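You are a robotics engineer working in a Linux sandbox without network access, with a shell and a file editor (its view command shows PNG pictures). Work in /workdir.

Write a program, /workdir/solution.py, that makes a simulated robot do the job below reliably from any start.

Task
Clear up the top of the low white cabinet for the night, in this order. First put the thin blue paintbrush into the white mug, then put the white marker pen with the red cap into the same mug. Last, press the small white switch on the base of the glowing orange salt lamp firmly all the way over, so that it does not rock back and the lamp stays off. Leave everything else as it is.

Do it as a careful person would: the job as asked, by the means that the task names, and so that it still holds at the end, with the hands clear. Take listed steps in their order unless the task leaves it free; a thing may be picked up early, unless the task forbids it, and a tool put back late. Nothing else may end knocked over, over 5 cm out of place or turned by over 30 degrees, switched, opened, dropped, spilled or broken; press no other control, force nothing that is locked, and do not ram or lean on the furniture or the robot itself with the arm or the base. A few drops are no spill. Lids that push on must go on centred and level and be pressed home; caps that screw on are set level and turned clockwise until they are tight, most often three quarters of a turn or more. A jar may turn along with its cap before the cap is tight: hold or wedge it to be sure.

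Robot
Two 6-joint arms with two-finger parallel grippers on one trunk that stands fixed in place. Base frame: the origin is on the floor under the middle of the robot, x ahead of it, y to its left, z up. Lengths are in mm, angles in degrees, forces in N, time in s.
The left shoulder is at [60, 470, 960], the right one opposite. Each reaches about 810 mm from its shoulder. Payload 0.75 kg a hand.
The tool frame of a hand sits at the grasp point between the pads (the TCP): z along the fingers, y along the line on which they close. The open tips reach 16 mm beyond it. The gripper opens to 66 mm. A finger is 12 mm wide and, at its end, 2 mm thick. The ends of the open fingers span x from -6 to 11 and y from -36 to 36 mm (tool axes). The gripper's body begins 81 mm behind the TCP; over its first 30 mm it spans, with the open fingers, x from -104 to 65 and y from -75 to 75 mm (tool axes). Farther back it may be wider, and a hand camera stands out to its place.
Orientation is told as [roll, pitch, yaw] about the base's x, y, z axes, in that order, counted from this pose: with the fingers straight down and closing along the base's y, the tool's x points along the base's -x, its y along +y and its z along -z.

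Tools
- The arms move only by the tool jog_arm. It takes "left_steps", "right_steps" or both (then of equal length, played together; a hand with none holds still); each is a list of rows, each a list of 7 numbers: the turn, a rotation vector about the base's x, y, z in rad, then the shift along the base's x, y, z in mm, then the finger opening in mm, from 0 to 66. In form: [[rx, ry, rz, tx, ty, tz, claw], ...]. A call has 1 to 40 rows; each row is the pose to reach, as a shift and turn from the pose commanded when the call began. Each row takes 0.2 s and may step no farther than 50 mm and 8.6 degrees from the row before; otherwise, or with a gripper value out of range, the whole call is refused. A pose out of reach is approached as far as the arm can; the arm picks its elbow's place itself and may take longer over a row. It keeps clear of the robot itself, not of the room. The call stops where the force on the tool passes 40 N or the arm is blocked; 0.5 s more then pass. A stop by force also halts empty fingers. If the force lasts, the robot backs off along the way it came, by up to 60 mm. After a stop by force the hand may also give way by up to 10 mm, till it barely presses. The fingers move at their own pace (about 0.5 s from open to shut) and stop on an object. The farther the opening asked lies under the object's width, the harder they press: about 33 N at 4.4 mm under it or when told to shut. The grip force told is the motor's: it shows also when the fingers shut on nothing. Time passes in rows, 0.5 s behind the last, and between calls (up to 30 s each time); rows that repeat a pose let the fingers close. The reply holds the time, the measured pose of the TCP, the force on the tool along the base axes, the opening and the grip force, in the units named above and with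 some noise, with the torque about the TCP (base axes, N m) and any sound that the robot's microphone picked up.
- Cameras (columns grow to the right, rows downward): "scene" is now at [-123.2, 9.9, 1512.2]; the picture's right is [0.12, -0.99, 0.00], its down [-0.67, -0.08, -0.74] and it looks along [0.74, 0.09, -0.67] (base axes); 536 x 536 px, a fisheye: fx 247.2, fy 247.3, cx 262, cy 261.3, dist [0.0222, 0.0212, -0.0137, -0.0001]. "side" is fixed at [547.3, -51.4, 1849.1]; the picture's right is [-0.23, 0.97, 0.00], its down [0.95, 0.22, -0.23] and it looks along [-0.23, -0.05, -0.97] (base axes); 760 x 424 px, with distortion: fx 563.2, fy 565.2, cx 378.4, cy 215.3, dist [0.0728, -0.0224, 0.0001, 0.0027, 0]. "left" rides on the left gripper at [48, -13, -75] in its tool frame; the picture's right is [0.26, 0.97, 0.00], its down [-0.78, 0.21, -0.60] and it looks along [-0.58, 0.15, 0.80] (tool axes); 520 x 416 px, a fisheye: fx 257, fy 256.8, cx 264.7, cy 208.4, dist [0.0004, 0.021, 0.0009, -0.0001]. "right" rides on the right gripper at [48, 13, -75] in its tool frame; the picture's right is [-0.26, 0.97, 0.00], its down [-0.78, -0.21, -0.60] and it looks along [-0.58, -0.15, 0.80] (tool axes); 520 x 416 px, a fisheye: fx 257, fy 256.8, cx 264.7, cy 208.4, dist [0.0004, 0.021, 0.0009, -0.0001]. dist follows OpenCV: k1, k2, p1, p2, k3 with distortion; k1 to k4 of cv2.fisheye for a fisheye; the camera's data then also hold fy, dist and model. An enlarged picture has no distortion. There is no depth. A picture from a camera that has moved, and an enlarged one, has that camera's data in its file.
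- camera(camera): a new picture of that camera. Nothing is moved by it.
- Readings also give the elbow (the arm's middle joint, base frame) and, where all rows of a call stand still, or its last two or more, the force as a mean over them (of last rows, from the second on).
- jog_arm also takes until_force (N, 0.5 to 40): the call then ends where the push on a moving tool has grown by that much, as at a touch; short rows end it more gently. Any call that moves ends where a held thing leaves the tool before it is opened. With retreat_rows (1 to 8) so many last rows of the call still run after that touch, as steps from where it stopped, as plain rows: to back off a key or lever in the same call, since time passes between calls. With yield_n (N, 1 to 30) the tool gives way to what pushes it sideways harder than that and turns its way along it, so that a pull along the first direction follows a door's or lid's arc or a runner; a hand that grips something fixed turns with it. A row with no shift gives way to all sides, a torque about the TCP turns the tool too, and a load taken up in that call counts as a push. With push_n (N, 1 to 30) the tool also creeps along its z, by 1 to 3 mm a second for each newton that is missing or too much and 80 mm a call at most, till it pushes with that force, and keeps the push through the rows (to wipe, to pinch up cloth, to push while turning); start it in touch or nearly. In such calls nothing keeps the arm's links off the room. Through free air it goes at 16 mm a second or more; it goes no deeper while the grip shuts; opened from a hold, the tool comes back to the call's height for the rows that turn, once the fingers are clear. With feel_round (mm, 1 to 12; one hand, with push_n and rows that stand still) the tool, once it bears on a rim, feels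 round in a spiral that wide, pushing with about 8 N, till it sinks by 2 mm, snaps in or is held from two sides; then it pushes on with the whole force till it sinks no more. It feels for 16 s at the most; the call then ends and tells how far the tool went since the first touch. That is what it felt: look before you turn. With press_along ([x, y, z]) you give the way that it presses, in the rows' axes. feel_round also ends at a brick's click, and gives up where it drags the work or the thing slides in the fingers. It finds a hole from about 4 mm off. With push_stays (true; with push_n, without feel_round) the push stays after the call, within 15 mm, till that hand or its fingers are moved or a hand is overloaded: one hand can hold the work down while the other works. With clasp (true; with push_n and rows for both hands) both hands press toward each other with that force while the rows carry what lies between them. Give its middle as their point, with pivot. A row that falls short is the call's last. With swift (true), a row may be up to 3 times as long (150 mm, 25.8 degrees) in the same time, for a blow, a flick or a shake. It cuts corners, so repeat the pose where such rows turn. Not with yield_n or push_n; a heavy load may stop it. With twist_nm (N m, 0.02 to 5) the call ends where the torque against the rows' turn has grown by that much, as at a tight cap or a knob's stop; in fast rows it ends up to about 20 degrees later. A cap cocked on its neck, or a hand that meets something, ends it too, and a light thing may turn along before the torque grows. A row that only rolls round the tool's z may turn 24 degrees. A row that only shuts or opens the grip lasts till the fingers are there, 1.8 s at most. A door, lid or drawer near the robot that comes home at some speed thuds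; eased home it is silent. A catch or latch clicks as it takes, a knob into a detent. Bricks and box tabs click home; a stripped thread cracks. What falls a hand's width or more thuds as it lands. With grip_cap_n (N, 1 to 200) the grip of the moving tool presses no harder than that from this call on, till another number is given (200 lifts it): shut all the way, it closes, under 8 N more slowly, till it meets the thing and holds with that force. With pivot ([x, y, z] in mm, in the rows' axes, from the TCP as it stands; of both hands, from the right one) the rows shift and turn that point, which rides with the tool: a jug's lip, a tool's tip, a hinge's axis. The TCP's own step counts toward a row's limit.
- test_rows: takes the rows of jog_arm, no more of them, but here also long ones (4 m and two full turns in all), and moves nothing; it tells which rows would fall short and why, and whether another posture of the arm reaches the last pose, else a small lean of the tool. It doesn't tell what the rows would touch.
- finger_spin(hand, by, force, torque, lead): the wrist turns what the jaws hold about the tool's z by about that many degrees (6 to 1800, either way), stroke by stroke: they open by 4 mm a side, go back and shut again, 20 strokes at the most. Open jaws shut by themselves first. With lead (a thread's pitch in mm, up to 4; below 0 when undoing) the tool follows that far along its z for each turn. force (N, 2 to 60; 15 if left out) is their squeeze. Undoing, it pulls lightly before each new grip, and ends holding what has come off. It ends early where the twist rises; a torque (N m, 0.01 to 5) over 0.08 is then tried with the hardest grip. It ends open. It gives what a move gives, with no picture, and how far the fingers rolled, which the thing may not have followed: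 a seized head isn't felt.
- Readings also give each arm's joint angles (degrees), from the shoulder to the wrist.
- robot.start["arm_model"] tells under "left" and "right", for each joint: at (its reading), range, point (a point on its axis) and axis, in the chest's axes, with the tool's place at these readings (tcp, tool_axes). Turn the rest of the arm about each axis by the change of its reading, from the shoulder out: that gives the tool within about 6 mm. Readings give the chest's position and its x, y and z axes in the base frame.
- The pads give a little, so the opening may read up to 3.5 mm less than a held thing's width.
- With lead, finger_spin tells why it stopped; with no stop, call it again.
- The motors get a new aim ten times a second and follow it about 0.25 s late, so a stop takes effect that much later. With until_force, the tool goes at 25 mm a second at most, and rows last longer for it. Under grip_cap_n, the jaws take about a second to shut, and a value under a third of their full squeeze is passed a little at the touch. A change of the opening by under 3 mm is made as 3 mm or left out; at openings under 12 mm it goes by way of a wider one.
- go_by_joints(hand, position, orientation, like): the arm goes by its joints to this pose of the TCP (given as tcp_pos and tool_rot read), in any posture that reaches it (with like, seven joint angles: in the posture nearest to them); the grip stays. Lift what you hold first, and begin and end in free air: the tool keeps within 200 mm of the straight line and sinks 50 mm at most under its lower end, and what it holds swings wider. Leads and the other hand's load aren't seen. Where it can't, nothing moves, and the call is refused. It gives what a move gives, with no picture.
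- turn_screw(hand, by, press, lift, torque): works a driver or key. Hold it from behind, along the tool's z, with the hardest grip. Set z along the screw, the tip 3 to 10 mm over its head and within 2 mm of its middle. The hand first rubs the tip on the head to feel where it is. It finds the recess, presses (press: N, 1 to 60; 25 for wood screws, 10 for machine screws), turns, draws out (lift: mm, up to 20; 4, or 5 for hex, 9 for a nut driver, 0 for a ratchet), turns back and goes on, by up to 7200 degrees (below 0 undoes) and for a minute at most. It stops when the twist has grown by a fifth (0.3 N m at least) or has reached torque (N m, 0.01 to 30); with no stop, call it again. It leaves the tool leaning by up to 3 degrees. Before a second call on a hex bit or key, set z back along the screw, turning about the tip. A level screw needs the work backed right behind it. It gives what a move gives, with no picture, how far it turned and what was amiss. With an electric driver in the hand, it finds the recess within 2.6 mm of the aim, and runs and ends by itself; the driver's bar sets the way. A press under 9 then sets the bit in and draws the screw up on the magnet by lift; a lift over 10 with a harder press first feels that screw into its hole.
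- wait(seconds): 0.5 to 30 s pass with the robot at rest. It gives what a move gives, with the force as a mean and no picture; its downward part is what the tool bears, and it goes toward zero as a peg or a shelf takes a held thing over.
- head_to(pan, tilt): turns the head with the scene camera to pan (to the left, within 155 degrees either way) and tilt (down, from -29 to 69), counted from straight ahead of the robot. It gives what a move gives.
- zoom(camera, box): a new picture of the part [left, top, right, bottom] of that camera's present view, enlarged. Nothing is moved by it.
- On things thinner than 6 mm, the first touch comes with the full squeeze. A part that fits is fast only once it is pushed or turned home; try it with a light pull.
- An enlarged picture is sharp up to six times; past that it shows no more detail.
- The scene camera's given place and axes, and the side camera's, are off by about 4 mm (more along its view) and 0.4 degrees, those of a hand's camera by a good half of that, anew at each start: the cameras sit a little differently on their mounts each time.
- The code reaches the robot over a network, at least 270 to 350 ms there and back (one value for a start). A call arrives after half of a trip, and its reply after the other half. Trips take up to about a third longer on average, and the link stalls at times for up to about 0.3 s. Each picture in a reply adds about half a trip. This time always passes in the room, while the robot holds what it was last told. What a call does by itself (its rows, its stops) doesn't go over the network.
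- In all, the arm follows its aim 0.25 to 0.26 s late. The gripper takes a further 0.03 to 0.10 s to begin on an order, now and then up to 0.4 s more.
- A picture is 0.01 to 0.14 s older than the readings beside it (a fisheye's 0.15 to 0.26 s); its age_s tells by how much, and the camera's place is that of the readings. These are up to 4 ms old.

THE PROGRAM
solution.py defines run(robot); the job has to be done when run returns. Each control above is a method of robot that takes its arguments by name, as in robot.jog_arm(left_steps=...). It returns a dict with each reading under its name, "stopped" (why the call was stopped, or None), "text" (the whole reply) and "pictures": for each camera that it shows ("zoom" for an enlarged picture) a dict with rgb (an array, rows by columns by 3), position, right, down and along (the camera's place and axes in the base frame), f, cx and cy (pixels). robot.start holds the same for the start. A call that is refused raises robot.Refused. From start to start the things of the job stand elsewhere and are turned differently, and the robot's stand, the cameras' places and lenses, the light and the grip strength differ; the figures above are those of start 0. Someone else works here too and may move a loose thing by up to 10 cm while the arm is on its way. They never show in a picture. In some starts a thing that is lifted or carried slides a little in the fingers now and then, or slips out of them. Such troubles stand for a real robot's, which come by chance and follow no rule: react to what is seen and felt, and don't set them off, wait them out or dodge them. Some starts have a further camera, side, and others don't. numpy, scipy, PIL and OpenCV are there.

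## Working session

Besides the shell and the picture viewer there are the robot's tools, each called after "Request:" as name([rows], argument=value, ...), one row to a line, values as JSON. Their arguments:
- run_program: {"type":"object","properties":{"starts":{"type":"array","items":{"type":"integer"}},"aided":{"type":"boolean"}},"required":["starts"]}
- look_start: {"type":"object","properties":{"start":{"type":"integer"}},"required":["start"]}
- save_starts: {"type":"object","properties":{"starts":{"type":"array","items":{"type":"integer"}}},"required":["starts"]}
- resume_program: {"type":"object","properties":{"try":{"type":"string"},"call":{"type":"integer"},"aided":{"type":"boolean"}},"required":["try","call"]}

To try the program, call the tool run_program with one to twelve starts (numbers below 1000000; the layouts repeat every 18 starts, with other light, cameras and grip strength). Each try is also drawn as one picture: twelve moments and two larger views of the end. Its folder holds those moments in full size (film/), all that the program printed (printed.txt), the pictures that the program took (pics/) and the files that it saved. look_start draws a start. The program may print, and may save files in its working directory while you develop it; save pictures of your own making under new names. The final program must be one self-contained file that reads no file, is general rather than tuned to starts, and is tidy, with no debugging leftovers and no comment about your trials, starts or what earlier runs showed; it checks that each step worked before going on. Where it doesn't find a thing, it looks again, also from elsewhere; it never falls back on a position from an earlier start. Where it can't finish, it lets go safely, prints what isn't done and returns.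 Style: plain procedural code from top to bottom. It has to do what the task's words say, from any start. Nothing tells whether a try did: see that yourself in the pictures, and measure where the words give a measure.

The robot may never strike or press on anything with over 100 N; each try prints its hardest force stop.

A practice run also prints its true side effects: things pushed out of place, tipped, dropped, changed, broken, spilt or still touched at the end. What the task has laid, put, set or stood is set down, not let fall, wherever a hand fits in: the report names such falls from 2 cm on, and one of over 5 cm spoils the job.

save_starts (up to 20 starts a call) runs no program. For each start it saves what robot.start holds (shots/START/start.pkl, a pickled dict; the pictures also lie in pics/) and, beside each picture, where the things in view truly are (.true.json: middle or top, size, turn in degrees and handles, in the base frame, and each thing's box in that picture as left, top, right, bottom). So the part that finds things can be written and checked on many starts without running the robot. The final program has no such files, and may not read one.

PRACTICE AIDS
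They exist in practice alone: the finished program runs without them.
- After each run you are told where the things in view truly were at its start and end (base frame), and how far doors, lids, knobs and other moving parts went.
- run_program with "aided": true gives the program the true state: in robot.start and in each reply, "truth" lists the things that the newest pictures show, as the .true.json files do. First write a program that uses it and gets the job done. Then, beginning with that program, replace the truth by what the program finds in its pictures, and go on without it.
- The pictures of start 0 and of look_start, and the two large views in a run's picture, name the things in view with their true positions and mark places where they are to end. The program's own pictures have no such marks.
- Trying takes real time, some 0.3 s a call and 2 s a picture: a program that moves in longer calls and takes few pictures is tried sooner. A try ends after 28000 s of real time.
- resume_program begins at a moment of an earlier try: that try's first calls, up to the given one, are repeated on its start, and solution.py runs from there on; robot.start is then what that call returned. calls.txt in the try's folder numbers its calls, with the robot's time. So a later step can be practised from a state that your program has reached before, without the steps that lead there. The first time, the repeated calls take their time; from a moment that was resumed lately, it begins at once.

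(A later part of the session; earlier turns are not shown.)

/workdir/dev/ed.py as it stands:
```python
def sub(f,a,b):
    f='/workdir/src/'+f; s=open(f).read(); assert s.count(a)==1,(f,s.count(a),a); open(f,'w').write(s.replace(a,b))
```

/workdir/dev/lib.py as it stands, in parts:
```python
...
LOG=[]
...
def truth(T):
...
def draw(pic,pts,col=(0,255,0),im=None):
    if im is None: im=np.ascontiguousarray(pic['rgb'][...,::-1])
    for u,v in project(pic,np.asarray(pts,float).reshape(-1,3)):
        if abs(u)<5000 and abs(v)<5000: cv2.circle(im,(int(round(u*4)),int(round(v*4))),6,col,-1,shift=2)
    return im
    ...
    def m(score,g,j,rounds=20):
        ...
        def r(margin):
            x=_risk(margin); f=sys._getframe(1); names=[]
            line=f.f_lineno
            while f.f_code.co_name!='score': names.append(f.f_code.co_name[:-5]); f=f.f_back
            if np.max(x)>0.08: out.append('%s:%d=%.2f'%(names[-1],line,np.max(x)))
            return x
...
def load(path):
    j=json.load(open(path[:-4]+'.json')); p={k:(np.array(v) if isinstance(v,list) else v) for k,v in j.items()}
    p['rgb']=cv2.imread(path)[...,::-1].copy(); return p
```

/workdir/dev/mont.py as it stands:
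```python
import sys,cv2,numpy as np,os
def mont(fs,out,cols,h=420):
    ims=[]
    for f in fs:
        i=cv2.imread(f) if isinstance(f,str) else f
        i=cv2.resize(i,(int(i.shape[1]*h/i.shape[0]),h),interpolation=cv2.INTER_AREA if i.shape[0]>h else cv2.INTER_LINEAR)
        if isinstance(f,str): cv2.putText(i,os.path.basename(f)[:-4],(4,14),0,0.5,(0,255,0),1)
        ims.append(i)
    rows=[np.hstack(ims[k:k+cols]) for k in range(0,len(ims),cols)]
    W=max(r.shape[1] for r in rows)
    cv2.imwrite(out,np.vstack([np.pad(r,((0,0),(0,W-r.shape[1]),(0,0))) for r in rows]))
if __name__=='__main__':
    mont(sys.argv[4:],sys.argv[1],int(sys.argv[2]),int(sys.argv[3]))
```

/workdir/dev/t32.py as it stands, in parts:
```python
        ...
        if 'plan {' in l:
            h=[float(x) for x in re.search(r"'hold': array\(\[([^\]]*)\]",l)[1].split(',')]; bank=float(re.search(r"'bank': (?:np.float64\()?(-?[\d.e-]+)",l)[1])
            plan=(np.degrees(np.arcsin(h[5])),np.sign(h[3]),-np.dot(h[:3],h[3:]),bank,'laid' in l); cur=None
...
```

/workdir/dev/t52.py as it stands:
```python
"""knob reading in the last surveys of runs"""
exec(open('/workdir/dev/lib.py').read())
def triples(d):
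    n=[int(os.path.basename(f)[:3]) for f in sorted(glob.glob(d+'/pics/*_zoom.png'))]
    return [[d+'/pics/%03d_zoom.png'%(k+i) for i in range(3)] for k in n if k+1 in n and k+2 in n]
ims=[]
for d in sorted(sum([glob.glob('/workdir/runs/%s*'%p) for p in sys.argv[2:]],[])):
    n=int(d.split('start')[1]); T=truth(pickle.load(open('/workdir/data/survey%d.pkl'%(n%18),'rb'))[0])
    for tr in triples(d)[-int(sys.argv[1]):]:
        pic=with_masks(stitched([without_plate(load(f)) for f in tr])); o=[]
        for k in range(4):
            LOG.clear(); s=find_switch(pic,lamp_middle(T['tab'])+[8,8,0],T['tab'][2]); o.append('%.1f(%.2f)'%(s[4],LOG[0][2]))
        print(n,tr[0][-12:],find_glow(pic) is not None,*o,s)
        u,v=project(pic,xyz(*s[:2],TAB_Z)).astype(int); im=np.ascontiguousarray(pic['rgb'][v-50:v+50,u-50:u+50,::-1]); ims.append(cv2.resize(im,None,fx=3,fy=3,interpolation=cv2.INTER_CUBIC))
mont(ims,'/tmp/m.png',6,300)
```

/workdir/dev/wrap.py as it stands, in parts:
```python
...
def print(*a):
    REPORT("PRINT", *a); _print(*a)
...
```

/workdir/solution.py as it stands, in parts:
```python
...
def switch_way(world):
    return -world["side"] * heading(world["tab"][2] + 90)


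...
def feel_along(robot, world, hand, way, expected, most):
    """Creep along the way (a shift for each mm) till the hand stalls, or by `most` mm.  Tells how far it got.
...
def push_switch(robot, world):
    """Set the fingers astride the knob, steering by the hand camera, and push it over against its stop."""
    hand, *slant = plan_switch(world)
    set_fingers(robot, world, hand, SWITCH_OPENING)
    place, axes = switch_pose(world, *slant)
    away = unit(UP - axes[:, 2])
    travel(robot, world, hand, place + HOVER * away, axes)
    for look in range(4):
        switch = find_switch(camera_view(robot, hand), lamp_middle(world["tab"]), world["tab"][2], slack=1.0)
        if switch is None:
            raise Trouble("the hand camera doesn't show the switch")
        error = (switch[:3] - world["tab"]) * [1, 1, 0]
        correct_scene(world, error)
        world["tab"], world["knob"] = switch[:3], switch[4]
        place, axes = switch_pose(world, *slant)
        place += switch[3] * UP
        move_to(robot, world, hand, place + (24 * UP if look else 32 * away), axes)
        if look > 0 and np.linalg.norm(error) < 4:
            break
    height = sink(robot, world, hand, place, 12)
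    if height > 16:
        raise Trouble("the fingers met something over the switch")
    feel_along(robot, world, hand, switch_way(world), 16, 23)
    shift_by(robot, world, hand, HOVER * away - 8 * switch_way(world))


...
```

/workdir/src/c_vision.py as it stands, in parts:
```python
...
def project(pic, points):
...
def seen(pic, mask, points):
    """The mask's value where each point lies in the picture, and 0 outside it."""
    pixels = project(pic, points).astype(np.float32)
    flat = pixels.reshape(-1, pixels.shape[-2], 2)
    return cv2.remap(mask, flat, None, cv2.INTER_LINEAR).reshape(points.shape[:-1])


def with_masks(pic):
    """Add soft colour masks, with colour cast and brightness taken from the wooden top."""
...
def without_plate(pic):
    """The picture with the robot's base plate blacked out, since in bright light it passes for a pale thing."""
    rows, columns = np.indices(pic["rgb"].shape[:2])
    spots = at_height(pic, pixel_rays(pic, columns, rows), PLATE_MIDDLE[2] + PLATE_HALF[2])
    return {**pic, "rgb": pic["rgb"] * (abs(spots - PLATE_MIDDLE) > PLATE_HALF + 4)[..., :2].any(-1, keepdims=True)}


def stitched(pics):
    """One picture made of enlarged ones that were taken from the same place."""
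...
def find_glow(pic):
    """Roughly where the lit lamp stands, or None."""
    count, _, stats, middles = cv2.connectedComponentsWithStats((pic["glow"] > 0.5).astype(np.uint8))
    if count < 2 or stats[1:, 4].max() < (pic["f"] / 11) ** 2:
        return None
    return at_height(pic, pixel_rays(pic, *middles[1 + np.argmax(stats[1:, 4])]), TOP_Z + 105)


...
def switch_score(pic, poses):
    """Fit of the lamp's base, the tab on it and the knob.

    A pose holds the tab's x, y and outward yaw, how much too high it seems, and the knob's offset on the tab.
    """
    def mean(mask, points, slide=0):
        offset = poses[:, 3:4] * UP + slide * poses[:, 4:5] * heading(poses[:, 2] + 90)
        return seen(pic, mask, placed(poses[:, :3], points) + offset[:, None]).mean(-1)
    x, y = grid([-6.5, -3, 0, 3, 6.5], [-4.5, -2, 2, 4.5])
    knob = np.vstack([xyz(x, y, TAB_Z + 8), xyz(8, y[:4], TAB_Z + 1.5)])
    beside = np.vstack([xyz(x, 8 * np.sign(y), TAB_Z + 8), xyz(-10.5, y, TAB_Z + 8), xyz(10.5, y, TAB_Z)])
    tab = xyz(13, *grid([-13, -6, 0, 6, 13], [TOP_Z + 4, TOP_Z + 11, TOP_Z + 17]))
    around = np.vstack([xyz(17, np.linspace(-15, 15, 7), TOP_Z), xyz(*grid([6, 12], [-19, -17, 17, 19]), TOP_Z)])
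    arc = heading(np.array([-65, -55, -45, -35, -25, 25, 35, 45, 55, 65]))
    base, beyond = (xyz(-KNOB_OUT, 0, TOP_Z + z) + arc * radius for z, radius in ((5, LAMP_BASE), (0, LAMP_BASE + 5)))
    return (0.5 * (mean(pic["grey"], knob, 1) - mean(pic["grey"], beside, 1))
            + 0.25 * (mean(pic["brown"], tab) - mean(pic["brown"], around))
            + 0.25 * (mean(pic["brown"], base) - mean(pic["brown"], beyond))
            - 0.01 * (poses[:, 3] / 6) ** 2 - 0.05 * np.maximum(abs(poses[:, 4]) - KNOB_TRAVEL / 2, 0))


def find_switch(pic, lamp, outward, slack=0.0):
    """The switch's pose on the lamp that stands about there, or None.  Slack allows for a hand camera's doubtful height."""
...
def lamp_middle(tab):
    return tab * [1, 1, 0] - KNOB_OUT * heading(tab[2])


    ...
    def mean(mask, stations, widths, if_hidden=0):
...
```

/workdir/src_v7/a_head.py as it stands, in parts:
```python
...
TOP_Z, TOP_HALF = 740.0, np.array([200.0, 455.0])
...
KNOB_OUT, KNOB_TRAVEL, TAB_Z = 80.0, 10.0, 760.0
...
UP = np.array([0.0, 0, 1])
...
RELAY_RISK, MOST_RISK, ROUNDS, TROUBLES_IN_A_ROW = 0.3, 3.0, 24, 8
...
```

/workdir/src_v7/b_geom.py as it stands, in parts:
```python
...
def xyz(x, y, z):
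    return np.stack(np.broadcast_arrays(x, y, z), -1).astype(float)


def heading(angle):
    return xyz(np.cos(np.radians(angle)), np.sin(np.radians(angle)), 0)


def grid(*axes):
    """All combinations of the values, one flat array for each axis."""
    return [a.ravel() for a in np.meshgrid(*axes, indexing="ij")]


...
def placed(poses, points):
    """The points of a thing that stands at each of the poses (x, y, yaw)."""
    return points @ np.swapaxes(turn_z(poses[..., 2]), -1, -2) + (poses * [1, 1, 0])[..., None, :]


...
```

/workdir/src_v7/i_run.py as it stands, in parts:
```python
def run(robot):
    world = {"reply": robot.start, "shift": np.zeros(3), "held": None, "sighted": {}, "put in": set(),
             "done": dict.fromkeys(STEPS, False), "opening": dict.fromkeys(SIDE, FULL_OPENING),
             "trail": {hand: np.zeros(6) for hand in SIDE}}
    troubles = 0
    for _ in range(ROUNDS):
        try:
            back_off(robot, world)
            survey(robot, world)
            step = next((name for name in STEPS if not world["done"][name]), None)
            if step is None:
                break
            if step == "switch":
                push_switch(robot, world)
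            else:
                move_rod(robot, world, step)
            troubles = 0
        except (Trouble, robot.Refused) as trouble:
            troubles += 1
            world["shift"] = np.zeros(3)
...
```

View /tmp/m.png

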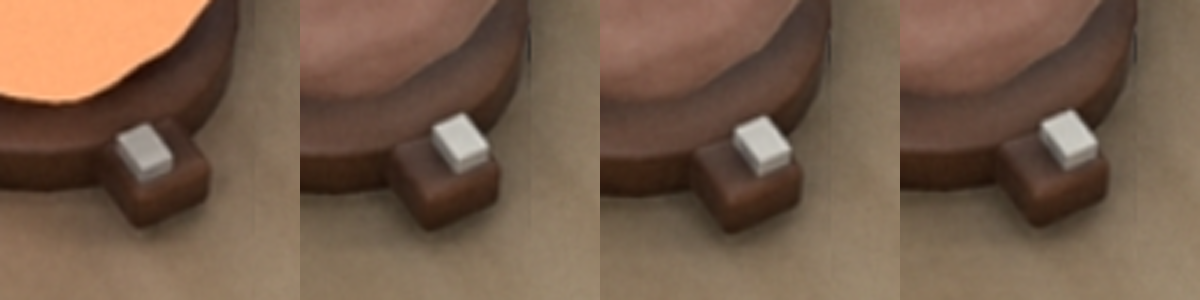

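```bash
cd /workdir; cat > dev/t53.py <<'E'
"""knob readings in the last three surveys of runs"""
import os; os.environ['OMP_NUM_THREADS']='1'; os.environ['OPENBLAS_NUM_THREADS']='1'
exec(open('/workdir/dev/lib.py').read())
cv2.setNumThreads(1)
def triples(d):
    n=[int(os.path.basename(f)[:3]) for f in sorted(glob.glob(d+'/pics/*_zoom.png'))]
    return [[d+'/pics/%03d_zoom.png'%(k+i) for i in range(3)] for k in n if k+1 in n and k+2 in n]
for d in sorted(sum([glob.glob('/workdir/runs/%s*'%p) for p in sys.argv[2:]],[]))[int(sys.argv[1])::2]:
    n=int(d.split('start')[1]); T=truth(pickle.load(open('/workdir/data/survey%d.pkl'%(n%18),'rb'))[0]); o=[]
    for tr in triples(d)[::-1]:
        pic=with_masks(stitched([without_plate(load(f)) for f in tr]))
        s=find_switch(pic,lamp_middle(T['tab']),T['tab'][2]); lit=find_glow(pic) is not None
        o.append('%s%s'%('lit' if lit else 'off','?' if s is None else '%.1f'%s[4]))
        if lit: break
    print(n,n%18,*o[::-1],flush=True)
E
(for p in 0 1; do python3 dev/t53.py $p 03[0-9] 04[0-9] 053 > /tmp/k$p.txt 2>&1 & done; wait); cat /tmp/k?.txt | wc -l; echo "more than one push:"; cat /tmp/k?.txt | awk 'NF>4'; cat /tmp/k?.txt | grep -o "off[-0-9.?]*" | sed s/off// | sort -n | head -8 | tr '\n' ' '; echo;  cat /tmp/k?.txt | grep -o "lit[-0-9.?]*" | sed s/lit// | sort -n | tail -8 | tr '\n' ' '; grep -n "ROUNDS\|TROUBLES" src/a_head.py
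```

```text
135
more than one push:
1107 9 lit-4.8 off2.5 off2.7 off5.0
197 17 lit-4.5 off5.0 off5.0 off5.0 off5.0 off5.0 off5.0
1115 17 lit-3.7 off1.4 off5.0
? 1.4 2.0 2.5 2.7 4.6 4.7 4.7 
-4.2 -4.2 -4.2 -4.1 -3.9 -3.7 -3.7 -3.7 44:RELAY_RISK, MOST_RISK, ROUNDS, TROUBLES_IN_A_ROW = 0.3, 3.0, 24, 8
```

```bash
cd /workdir; grep -h "off?\|off2.0\|off1.4" /tmp/k?.txt; python3 dev/t52.py 3 053_start1115 $(grep -h "off?\|off2.0" /tmp/k?.txt | awk '{print "0*_start"$1}' | head -1)
```

```text
104 14 off?
243 9 lit-5.0 off2.0
1115 17 lit-3.7 off1.4 off5.0
104 388_zoom.png True -4.7(0.95) -4.7(0.95) -4.8(0.95) -4.7(0.95) [471.   24.  180.3   0.   -4.7]
104 402_zoom.png True -4.9(0.95) -4.8(0.95) -5.0(0.95) -4.9(0.95) [471.   23.9 180.4   0.   -4.9]
104 416_zoom.png True -5.0(0.95) -5.0(0.95) -5.0(0.95) -5.0(0.95) [471.1  23.7 180.6   0.   -5. ]Traceback (most recent call last):
  File "/workdir/dev/t52.py", line 12, in <module>
    LOG.clear(); s=find_switch(pic,lamp_middle(T['tab'])+[8,8,0],T['tab'][2]); o.append('%.1f(%.2f)'%(s[4],LOG[0][2]))
                                                                                                      ~^^^
TypeError: 'NoneType' object is not subscriptable
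```

View /tmp/m.png

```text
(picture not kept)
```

```bash
cd /workdir; python3 dev/t52.py 3 053_start1115 041_start243
```

```text
243 140_zoom.png True -4.9(0.84) -2.6(0.84) -2.6(0.84) -4.9(0.84) [451.5 129.9 225.7   0.   -4.9]
243 203_zoom.png True -5.0(0.83) -5.0(0.83) -5.0(0.83) -5.0(0.83) [451.5 129.7 225.8   0.   -5. ]
243 243_zoom.png False 5.0(0.82) 5.0(0.82) 4.9(0.82) 4.9(0.82) [453.3 128.4 226.5   0.    4.9]
1115 224_zoom.png True -3.5(0.94) -3.5(0.94) -3.7(0.94) -3.7(0.94) [471.2  23.3 180.7   0.   -3.7]
1115 254_zoom.png False 1.4(0.95) 1.3(0.95) 1.4(0.95) 1.4(0.95) [471.6  23.3 180.5   0.    1.4]
1115 284_zoom.png False 5.0(0.95) 5.0(0.95) 5.0(0.95) 5.0(0.95) [471.3  22.6 180.3   0.    5. ]
```

View /tmp/m.png

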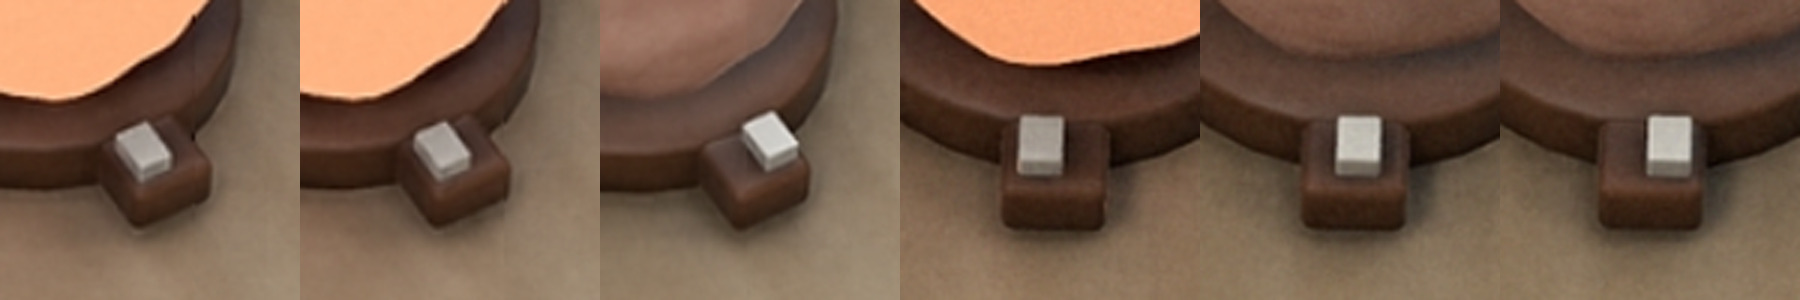

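```bash
cd /workdir; cat > dev/t54.py <<'E'
"""switch fit on cached crops: head camera (lit / off) and hand cameras"""
import os; os.environ['OMP_NUM_THREADS']='1'; os.environ['OPENBLAS_NUM_THREADS']='1'
exec(open('/workdir/dev/lib.py').read())
cv2.setNumThreads(1)
def triples(d):
    n=[int(os.path.basename(f)[:3]) for f in sorted(glob.glob(d+'/pics/*_zoom.png'))]
    return [[d+'/pics/%03d_zoom.png'%(k+i) for i in range(3)] for k in n if k+1 in n and k+2 in n]
out=[]
for d in sorted(sum([glob.glob('/workdir/runs/%s*'%p) for p in sys.argv[3:]],[]))[int(sys.argv[1])::2]:
    n=int(d.split('start')[1]); T=truth(pickle.load(open('/workdir/data/survey%d.pkl'%(n%18),'rb'))[0]); TR=triples(d)
    if not TR: continue
    for k,tr in enumerate(TR[::-1]):
        pic=with_masks(stitched([without_plate(load(f)) for f in tr])); lit=find_glow(pic) is not None
        for rep in range(3 if n%18 in (9,13) else 1):
            LOG.clear(); s=find_switch(pic,lamp_middle(T['tab']),T['tab'][2]); out.append((n,'lit' if lit else 'off%d'%k,rep,LOG[0][1],LOG[0][2]))
        if lit: last=int(os.path.basename(tr[0])[:3]); break
    for f in sorted(glob.glob(d+'/pics/*_left.png')+glob.glob(d+'/pics/*_right.png')):
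        if int(os.path.basename(f)[:3])>last:
            LOG.clear(); s=find_switch(with_masks(load(f)),lamp_middle(T['tab']),T['tab'][2],slack=1.0); out.append((n,os.path.basename(f),0,LOG[0][1],LOG[0][2]))
pickle.dump(out,open('/tmp/sw_%s_%s.pkl'%(sys.argv[2],sys.argv[1]),'wb'))
E
RUNS="040 041 042_start2[23][0-57-9] 044 053"
(for p in 0 1; do python3 dev/t54.py $p old $RUNS & done; wait)
python3 - <<'E'
import sys; sys.path.insert(0,'dev')
from ed import sub
sub('c_vision.py','''    def mean(mask, points, slide=0):
        offset = poses[:, 3:4] * UP + slide * poses[:, 4:5] * heading(poses[:, 2] + 90)
        return seen(pic, mask, placed(poses[:, :3], points) + offset[:, None]).mean(-1)
''','''    def mean(mask, points, slide=0, rises=(0,)):
        offset = poses[:, 3:4] * UP + slide * poses[:, 4:5] * heading(poses[:, 2] + 90)
        points = placed(poses[:, :3], points) + offset[:, None]
        return np.min([seen(pic, mask, points + rise * UP) for rise in rises], axis=0).mean(-1)
''')
sub('c_vision.py','''mean(pic["brown"], around))''','''mean(pic["brown"], around, rises=(0, TAB_Z - TOP_Z)))''')
E
(for p in 0 1; do python3 dev/t54.py $p new $RUNS & done; wait)
cat > dev/t55.py <<'E'
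import pickle,numpy as np,sys
np.set_printoptions(precision=2,suppress=True,linewidth=200)
L=lambda t:{r[:3]:r[3:] for p in (0,1) for r in pickle.load(open('/tmp/sw_%s_%d.pkl'%(t,p),'rb'))}
A,B=L(sys.argv[1]),L(sys.argv[2])
for name,sel in (('lit',lambda k:k[1]=='lit'),('off',lambda k:k[1][:3]=='off'),('hand',lambda k:k[1][-3:]=='png')):
    K=[k for k in A if sel(k) and k in B]
    for t,D in (('old',A),('new',B)):
        print(name,t,len(K),'knob',np.percentile([D[k][0][4] for k in K],[0,5,50,95,100]),'fit',np.percentile([D[k][1] for k in K],[0,5,50]))
    d=np.array([B[k][0]-A[k][0] for k in K]); print('   change',np.percentile(abs(d),[50,95,100],axis=0).T.tolist().__repr__()[:0],np.percentile(abs(d),50,axis=0),np.percentile(abs(d),95,axis=0),abs(d).max(0))
print([(k[0],k[1],round(A[k][0][4],1),round(B[k][0][4],1)) for k in A if k[1][-3:]!='png' and min(abs(A[k][0][4]),abs(B[k][0][4]))<4.2])
E
python3 dev/t55.py old new | sed 's/np.float64//g'
```

```text
lit old 74 knob [-5.   -5.   -4.81 -4.33 -3.58] fit [0.83 0.83 0.93]
lit new 74 knob [-5.   -4.99 -4.72 -4.24 -3.46] fit [0.86 0.86 0.93]
   change  [0.02 0.03 0.03 0.   0.05] [0.22 0.35 0.29 0.   0.43] [0.28 0.44 0.4  0.   0.49]
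off old 81 knob [1.39 2.58 4.98 5.   5.01] fit [0.81 0.81 0.93]
off new 81 knob [1.47 4.92 4.99 5.   5.02] fit [0.83 0.84 0.94]
   change  [0.01 0.03 0.03 0.   0.01] [2.15 2.46 2.61 0.   2.37] [2.51 2.56 3.14 0.   3.05]
hand old 133 knob [-5.01 -5.   -4.88  2.26  4.99] fit [0.6  0.77 0.88]
hand new 133 knob [-5.01 -5.   -4.86  1.82  5.  ] fit [0.62 0.77 0.88]
   change  [0. 0. 0. 0. 0.] [0.39 0.16 0.15 0.29 0.11] [2.79 4.37 2.23 1.35 3.34]
[(249, 'lit', (-3.6), (-3.9)), (1107, 'off0', (2.8), (5.0)), (1107, 'off1', (2.6), (5.0)), (1107, 'off1', (2.7), (5.0)), (1107, 'off1', (2.6), (5.0)), (1107, 'off2', (2.6), (5.0)), (1107, 'off2', (2.6), (5.0)), (1107, 'off2', (2.5), (5.0)), (1199, 'lit', (-3.8), (-3.8)), (243, 'off0', (1.9), (5.0)), (1115, 'off1', (1.4), (1.5)), (1115, 'lit', (-3.6), (-3.5))]
```

```bash
cd /workdir; python3 - <<'E'
exec(open('/workdir/dev/lib.py').read())
L=lambda t:{r[:3]:r[3:] for p in (0,1) for r in pickle.load(open('/tmp/sw_%s_%d.pkl'%(t,p),'rb'))}
A,B=L('old'),L('new'); ims=[]
for k in A:
    if k[1][-3:]=='png' and abs(A[k][0]-B[k][0]).max()>1.2:
        print(k,A[k][0],round(A[k][1],2),B[k][0],round(B[k][1],2))
        pic=load(sorted(glob.glob('/workdir/runs/0[45]*_start%d/pics/%s'%k[:2]))[-1]); im=None
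        for s,col in ((A[k][0],(0,0,255)),(B[k][0],(0,255,0))):
            pts=np.vstack([xyz(*grid([15],[-15,15],[TOP_Z,TAB_Z])),xyz(*grid([-8,8],[s[4]-6,s[4]+6],[TAB_Z+8]))]); P=placed(s[:3],pts)+s[3]*UP; im=draw(pic,P,col,im)
        u,v=project(pic,P.mean(0)).astype(int); ims.append(cv2.resize(im[max(v-65,0):v+65,u-65:u+65],(300,300),interpolation=cv2.INTER_CUBIC))
mont(ims,'/tmp/m.png',6,300)
E
(for p in 0 1; do python3 dev/t40.py $p "[-0.3,-0.2,0.2,0.3]" 044 > /tmp/c$p.txt 2>&1 & done; wait); cat /tmp/c?.txt | wc -l; grep -h "NO\|INMUG\|Error" /tmp/c?.txt; cat /tmp/c0.txt | head -12
```

```text
(212, '218_right.png', 0) [472.5 -16.8 180.9  -2.5  -1.6] 0.61 [472.2 -21.2 182.6  -1.8  -5. ] 0.64
(212, '256_right.png', 0) [472.6 -21.1 182.6  -2.4   3.5] 0.6 [473.1 -24.5 184.8  -2.1   0.3] 0.62
(234, '183_right.png', 0) [481.7  11.8 180.3  -5.1  -5. ] 0.9 [479.   12.4 179.2  -3.8  -5. ] 0.9
(235, '199_left.png', 0) [577.8  26.1 177.8  -1.4  -2.2] 0.88 [576.3  24.8 179.   -0.7  -3.7] 0.88
48
226 10 c-0.30 wide 0.0/0.0  NO TOP
226 10 c-0.20 wide 0.0/0.0  NO TOP
226 10 c-0.30 wide 0.0/0.0  NO TOP
226 10 c-0.20 wide 0.0/0.0  NO TOP
226 10 c+0.20 wide 5.2/0.1 zoom 0.3/0.0 top  4.8 mug  6.3 (0.84) tab  7.7 (0.95) tall 22 | b 0.92 err  7.9 ang  1.1 | m 0.73 err  4.4 ang  0.9
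226 10 c+0.30 wide 5.3/0.2 zoom 0.3/0.0 top  9.3 mug  6.2 (0.79) tab  7.7 (0.82) tall 44 | b 0.92 err  7.6 ang  1.1 | m 0.41 err  3.4 ang  0.2
239  5 c-0.30 wide 4.5/0.0 zoom 4.8/0.0 top 14.1 mug  7.5 (1.00) tab  7.2 (0.95) tall 13 | b 0.92 err  9.4 ang  1.2 | m 0.76 err  5.2 ang  1.6
239  5 c-0.20 wide 4.6/0.0 zoom 4.8/0.0 top 14.5 mug  7.0 (1.00) tab  7.1 (0.95) tall 12 | b 0.92 err  9.5 ang  1.2 | m 0.76 err  5.1 ang  1.2
239  5 c+0.20 wide 5.0/0.0 zoom 4.7/0.1 top 13.4 mug  6.6 (1.00) tab  7.1 (0.95) tall 14 | b 0.92 err  9.5 ang  1.1 | m 0.76 err  5.0 ang  1.3
239  5 c+0.30 wide 5.0/0.0 zoom 4.6/0.1 top 13.0 mug  7.2 (1.00) tab  7.1 (0.95) tall 13 | b 0.91 err  9.5 ang  1.2 | m 0.76 err  4.9 ang  1.5
241  7 c-0.30 wide 5.0/0.0 zoom 5.3/0.0 top 11.8 mug 10.4 (1.00) tab  8.8 (0.94) tall 15 | b 0.90 err  8.2 ang  0.7 | m 0.87 err  7.3 ang  0.4
241  7 c-0.20 wide 5.1/0.0 zoom 5.3/0.0 top 11.7 mug 10.5 (1.00) tab  8.9 (0.94) tall 15 | b 0.90 err  8.2 ang  0.6 | m 0.87 err  7.3 ang  0.5
241  7 c+0.20 wide 5.5/0.0 zoom 5.3/0.0 top 12.1 mug 10.5 (1.00) tab  8.6 (0.93) tall 15 | b 0.90 err  8.2 ang  0.7 | m 0.87 err  7.3 ang  0.4
241  7 c+0.30 wide 5.4/0.0 zoom 5.1/0.1 top 12.1 mug 10.8 (1.00) tab  8.6 (0.93) tall 15 | b 0.90 err  8.2 ang  0.7 | m 0.87 err  7.4 ang  0.3
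```

View /tmp/m.png

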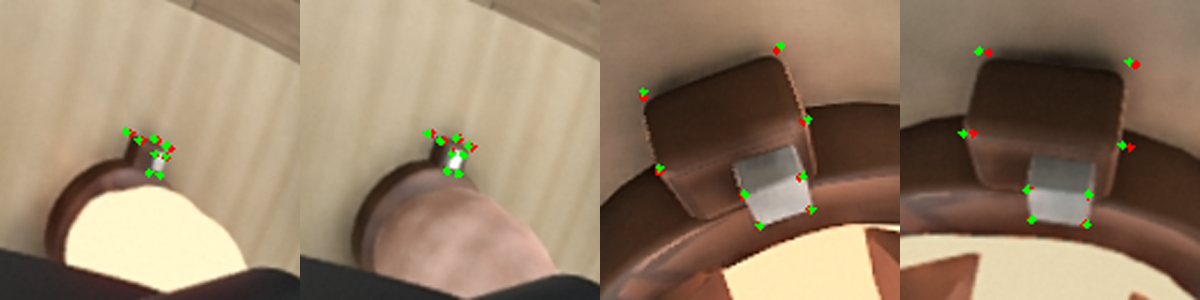

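```bash
cd /workdir; python3 - <<'E'
import sys; sys.path.insert(0,'dev')
from ed import sub
import glob,os
H=os.path.basename(glob.glob('src/h_*.py')[0])
sub('a_head.py','RELAY_RISK, MOST_RISK, ROUNDS, TROUBLES_IN_A_ROW = 0.3, 3.0, 24, 8','RELAY_RISK, MOST_RISK = 0.3, 3.0\nROUNDS, TROUBLES_IN_A_ROW, MOST_PUSHES = 24, 8, 5')
sub(H,'''    feel_along(robot, world, hand, switch_way(world), 16, 23)
''','''    world["pushes"] += 1
    feel_along(robot, world, hand, switch_way(world), 16, 23)
''')
sub('i_run.py','''"sighted": {}, "put in": set(),
''','''"sighted": {}, "put in": set(), "pushes": 0,
''')
sub('i_run.py','''            if step is None:
''','''            if step is None or (step == "switch" and world["pushes"] == MOST_PUSHES):
''')
sub('c_vision.py','''    A pose holds the tab's x, y and outward yaw, how much too high it seems, and the knob's offset on the tab.
''','''    A pose holds the tab's x, y and outward yaw, how much too high it seems, and the knob's offset on the tab.
    The tab hides the wood at its far side, so its outline is sought both at its foot and at its top.
''')
E
python3 dev/build.py final; python3 dev/lint.py; cp solution.py final_v8.py; rm -rf src_v8; cp -r src src_v8; diff final_v7.py final_v8.py
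```

```text
1294 lines
undefined set()
'left' 'ij' 'down' 'along' 'dist' 'pale match' 'xyz' 'stopped' 'force' 'zoom' 'pan' 
longest [124, 124, 124, 124, 124, 124, 124, 123, 122, 122, 122, 121, 121, 121, 121, 121, 120, 120, 120, 120, 120, 119, 119, 118, 117, 117, 117, 117, 117, 117]
44c44,45
< RELAY_RISK, MOST_RISK, ROUNDS, TROUBLES_IN_A_ROW = 0.3, 3.0, 24, 8
---
> RELAY_RISK, MOST_RISK = 0.3, 3.0
> ROUNDS, TROUBLES_IN_A_ROW, MOST_PUSHES = 24, 8, 5
174c175
<     wood = (abs(rg - 0.15) < 0.2) & (abs(gb - rg / 2 - 0.145) < 0.08) & (light > shade) & (red < 250)
---
>     wood = (abs(gb - rg / 2 - 0.145) < 0.08) & (light > shade) & (red < 250)      # as true in warm light as in cool
262a264
>     The tab hides the wood at its far side, so its outline is sought both at its foot and at its top.
264c266
<     def mean(mask, points, slide=0):
---
>     def mean(mask, points, slide=0, rises=(0,)):
266c268,269
<         return seen(pic, mask, placed(poses[:, :3], points) + offset[:, None]).mean(-1)
---
>         points = placed(poses[:, :3], points) + offset[:, None]
>         return np.min([seen(pic, mask, points + rise * UP) for rise in rises], axis=0).mean(-1)
275c278
<             + 0.25 * (mean(pic["brown"], tab) - mean(pic["brown"], around))
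---
>             + 0.25 * (mean(pic["brown"], tab) - mean(pic["brown"], around, rises=(0, TAB_Z - TOP_Z)))
1226a1230
>     world["pushes"] += 1
1261c1265
<     world = {"reply": robot.start, "shift": np.zeros(3), "held": None, "sighted": {}, "put in": set(),
---
>     world = {"reply": robot.start, "shift": np.zeros(3), "held": None, "sighted": {}, "put in": set(), "pushes": 0,
1270c1274
<             if step is None:
---
>             if step is None or (step == "switch" and world["pushes"] == MOST_PUSHES):
```

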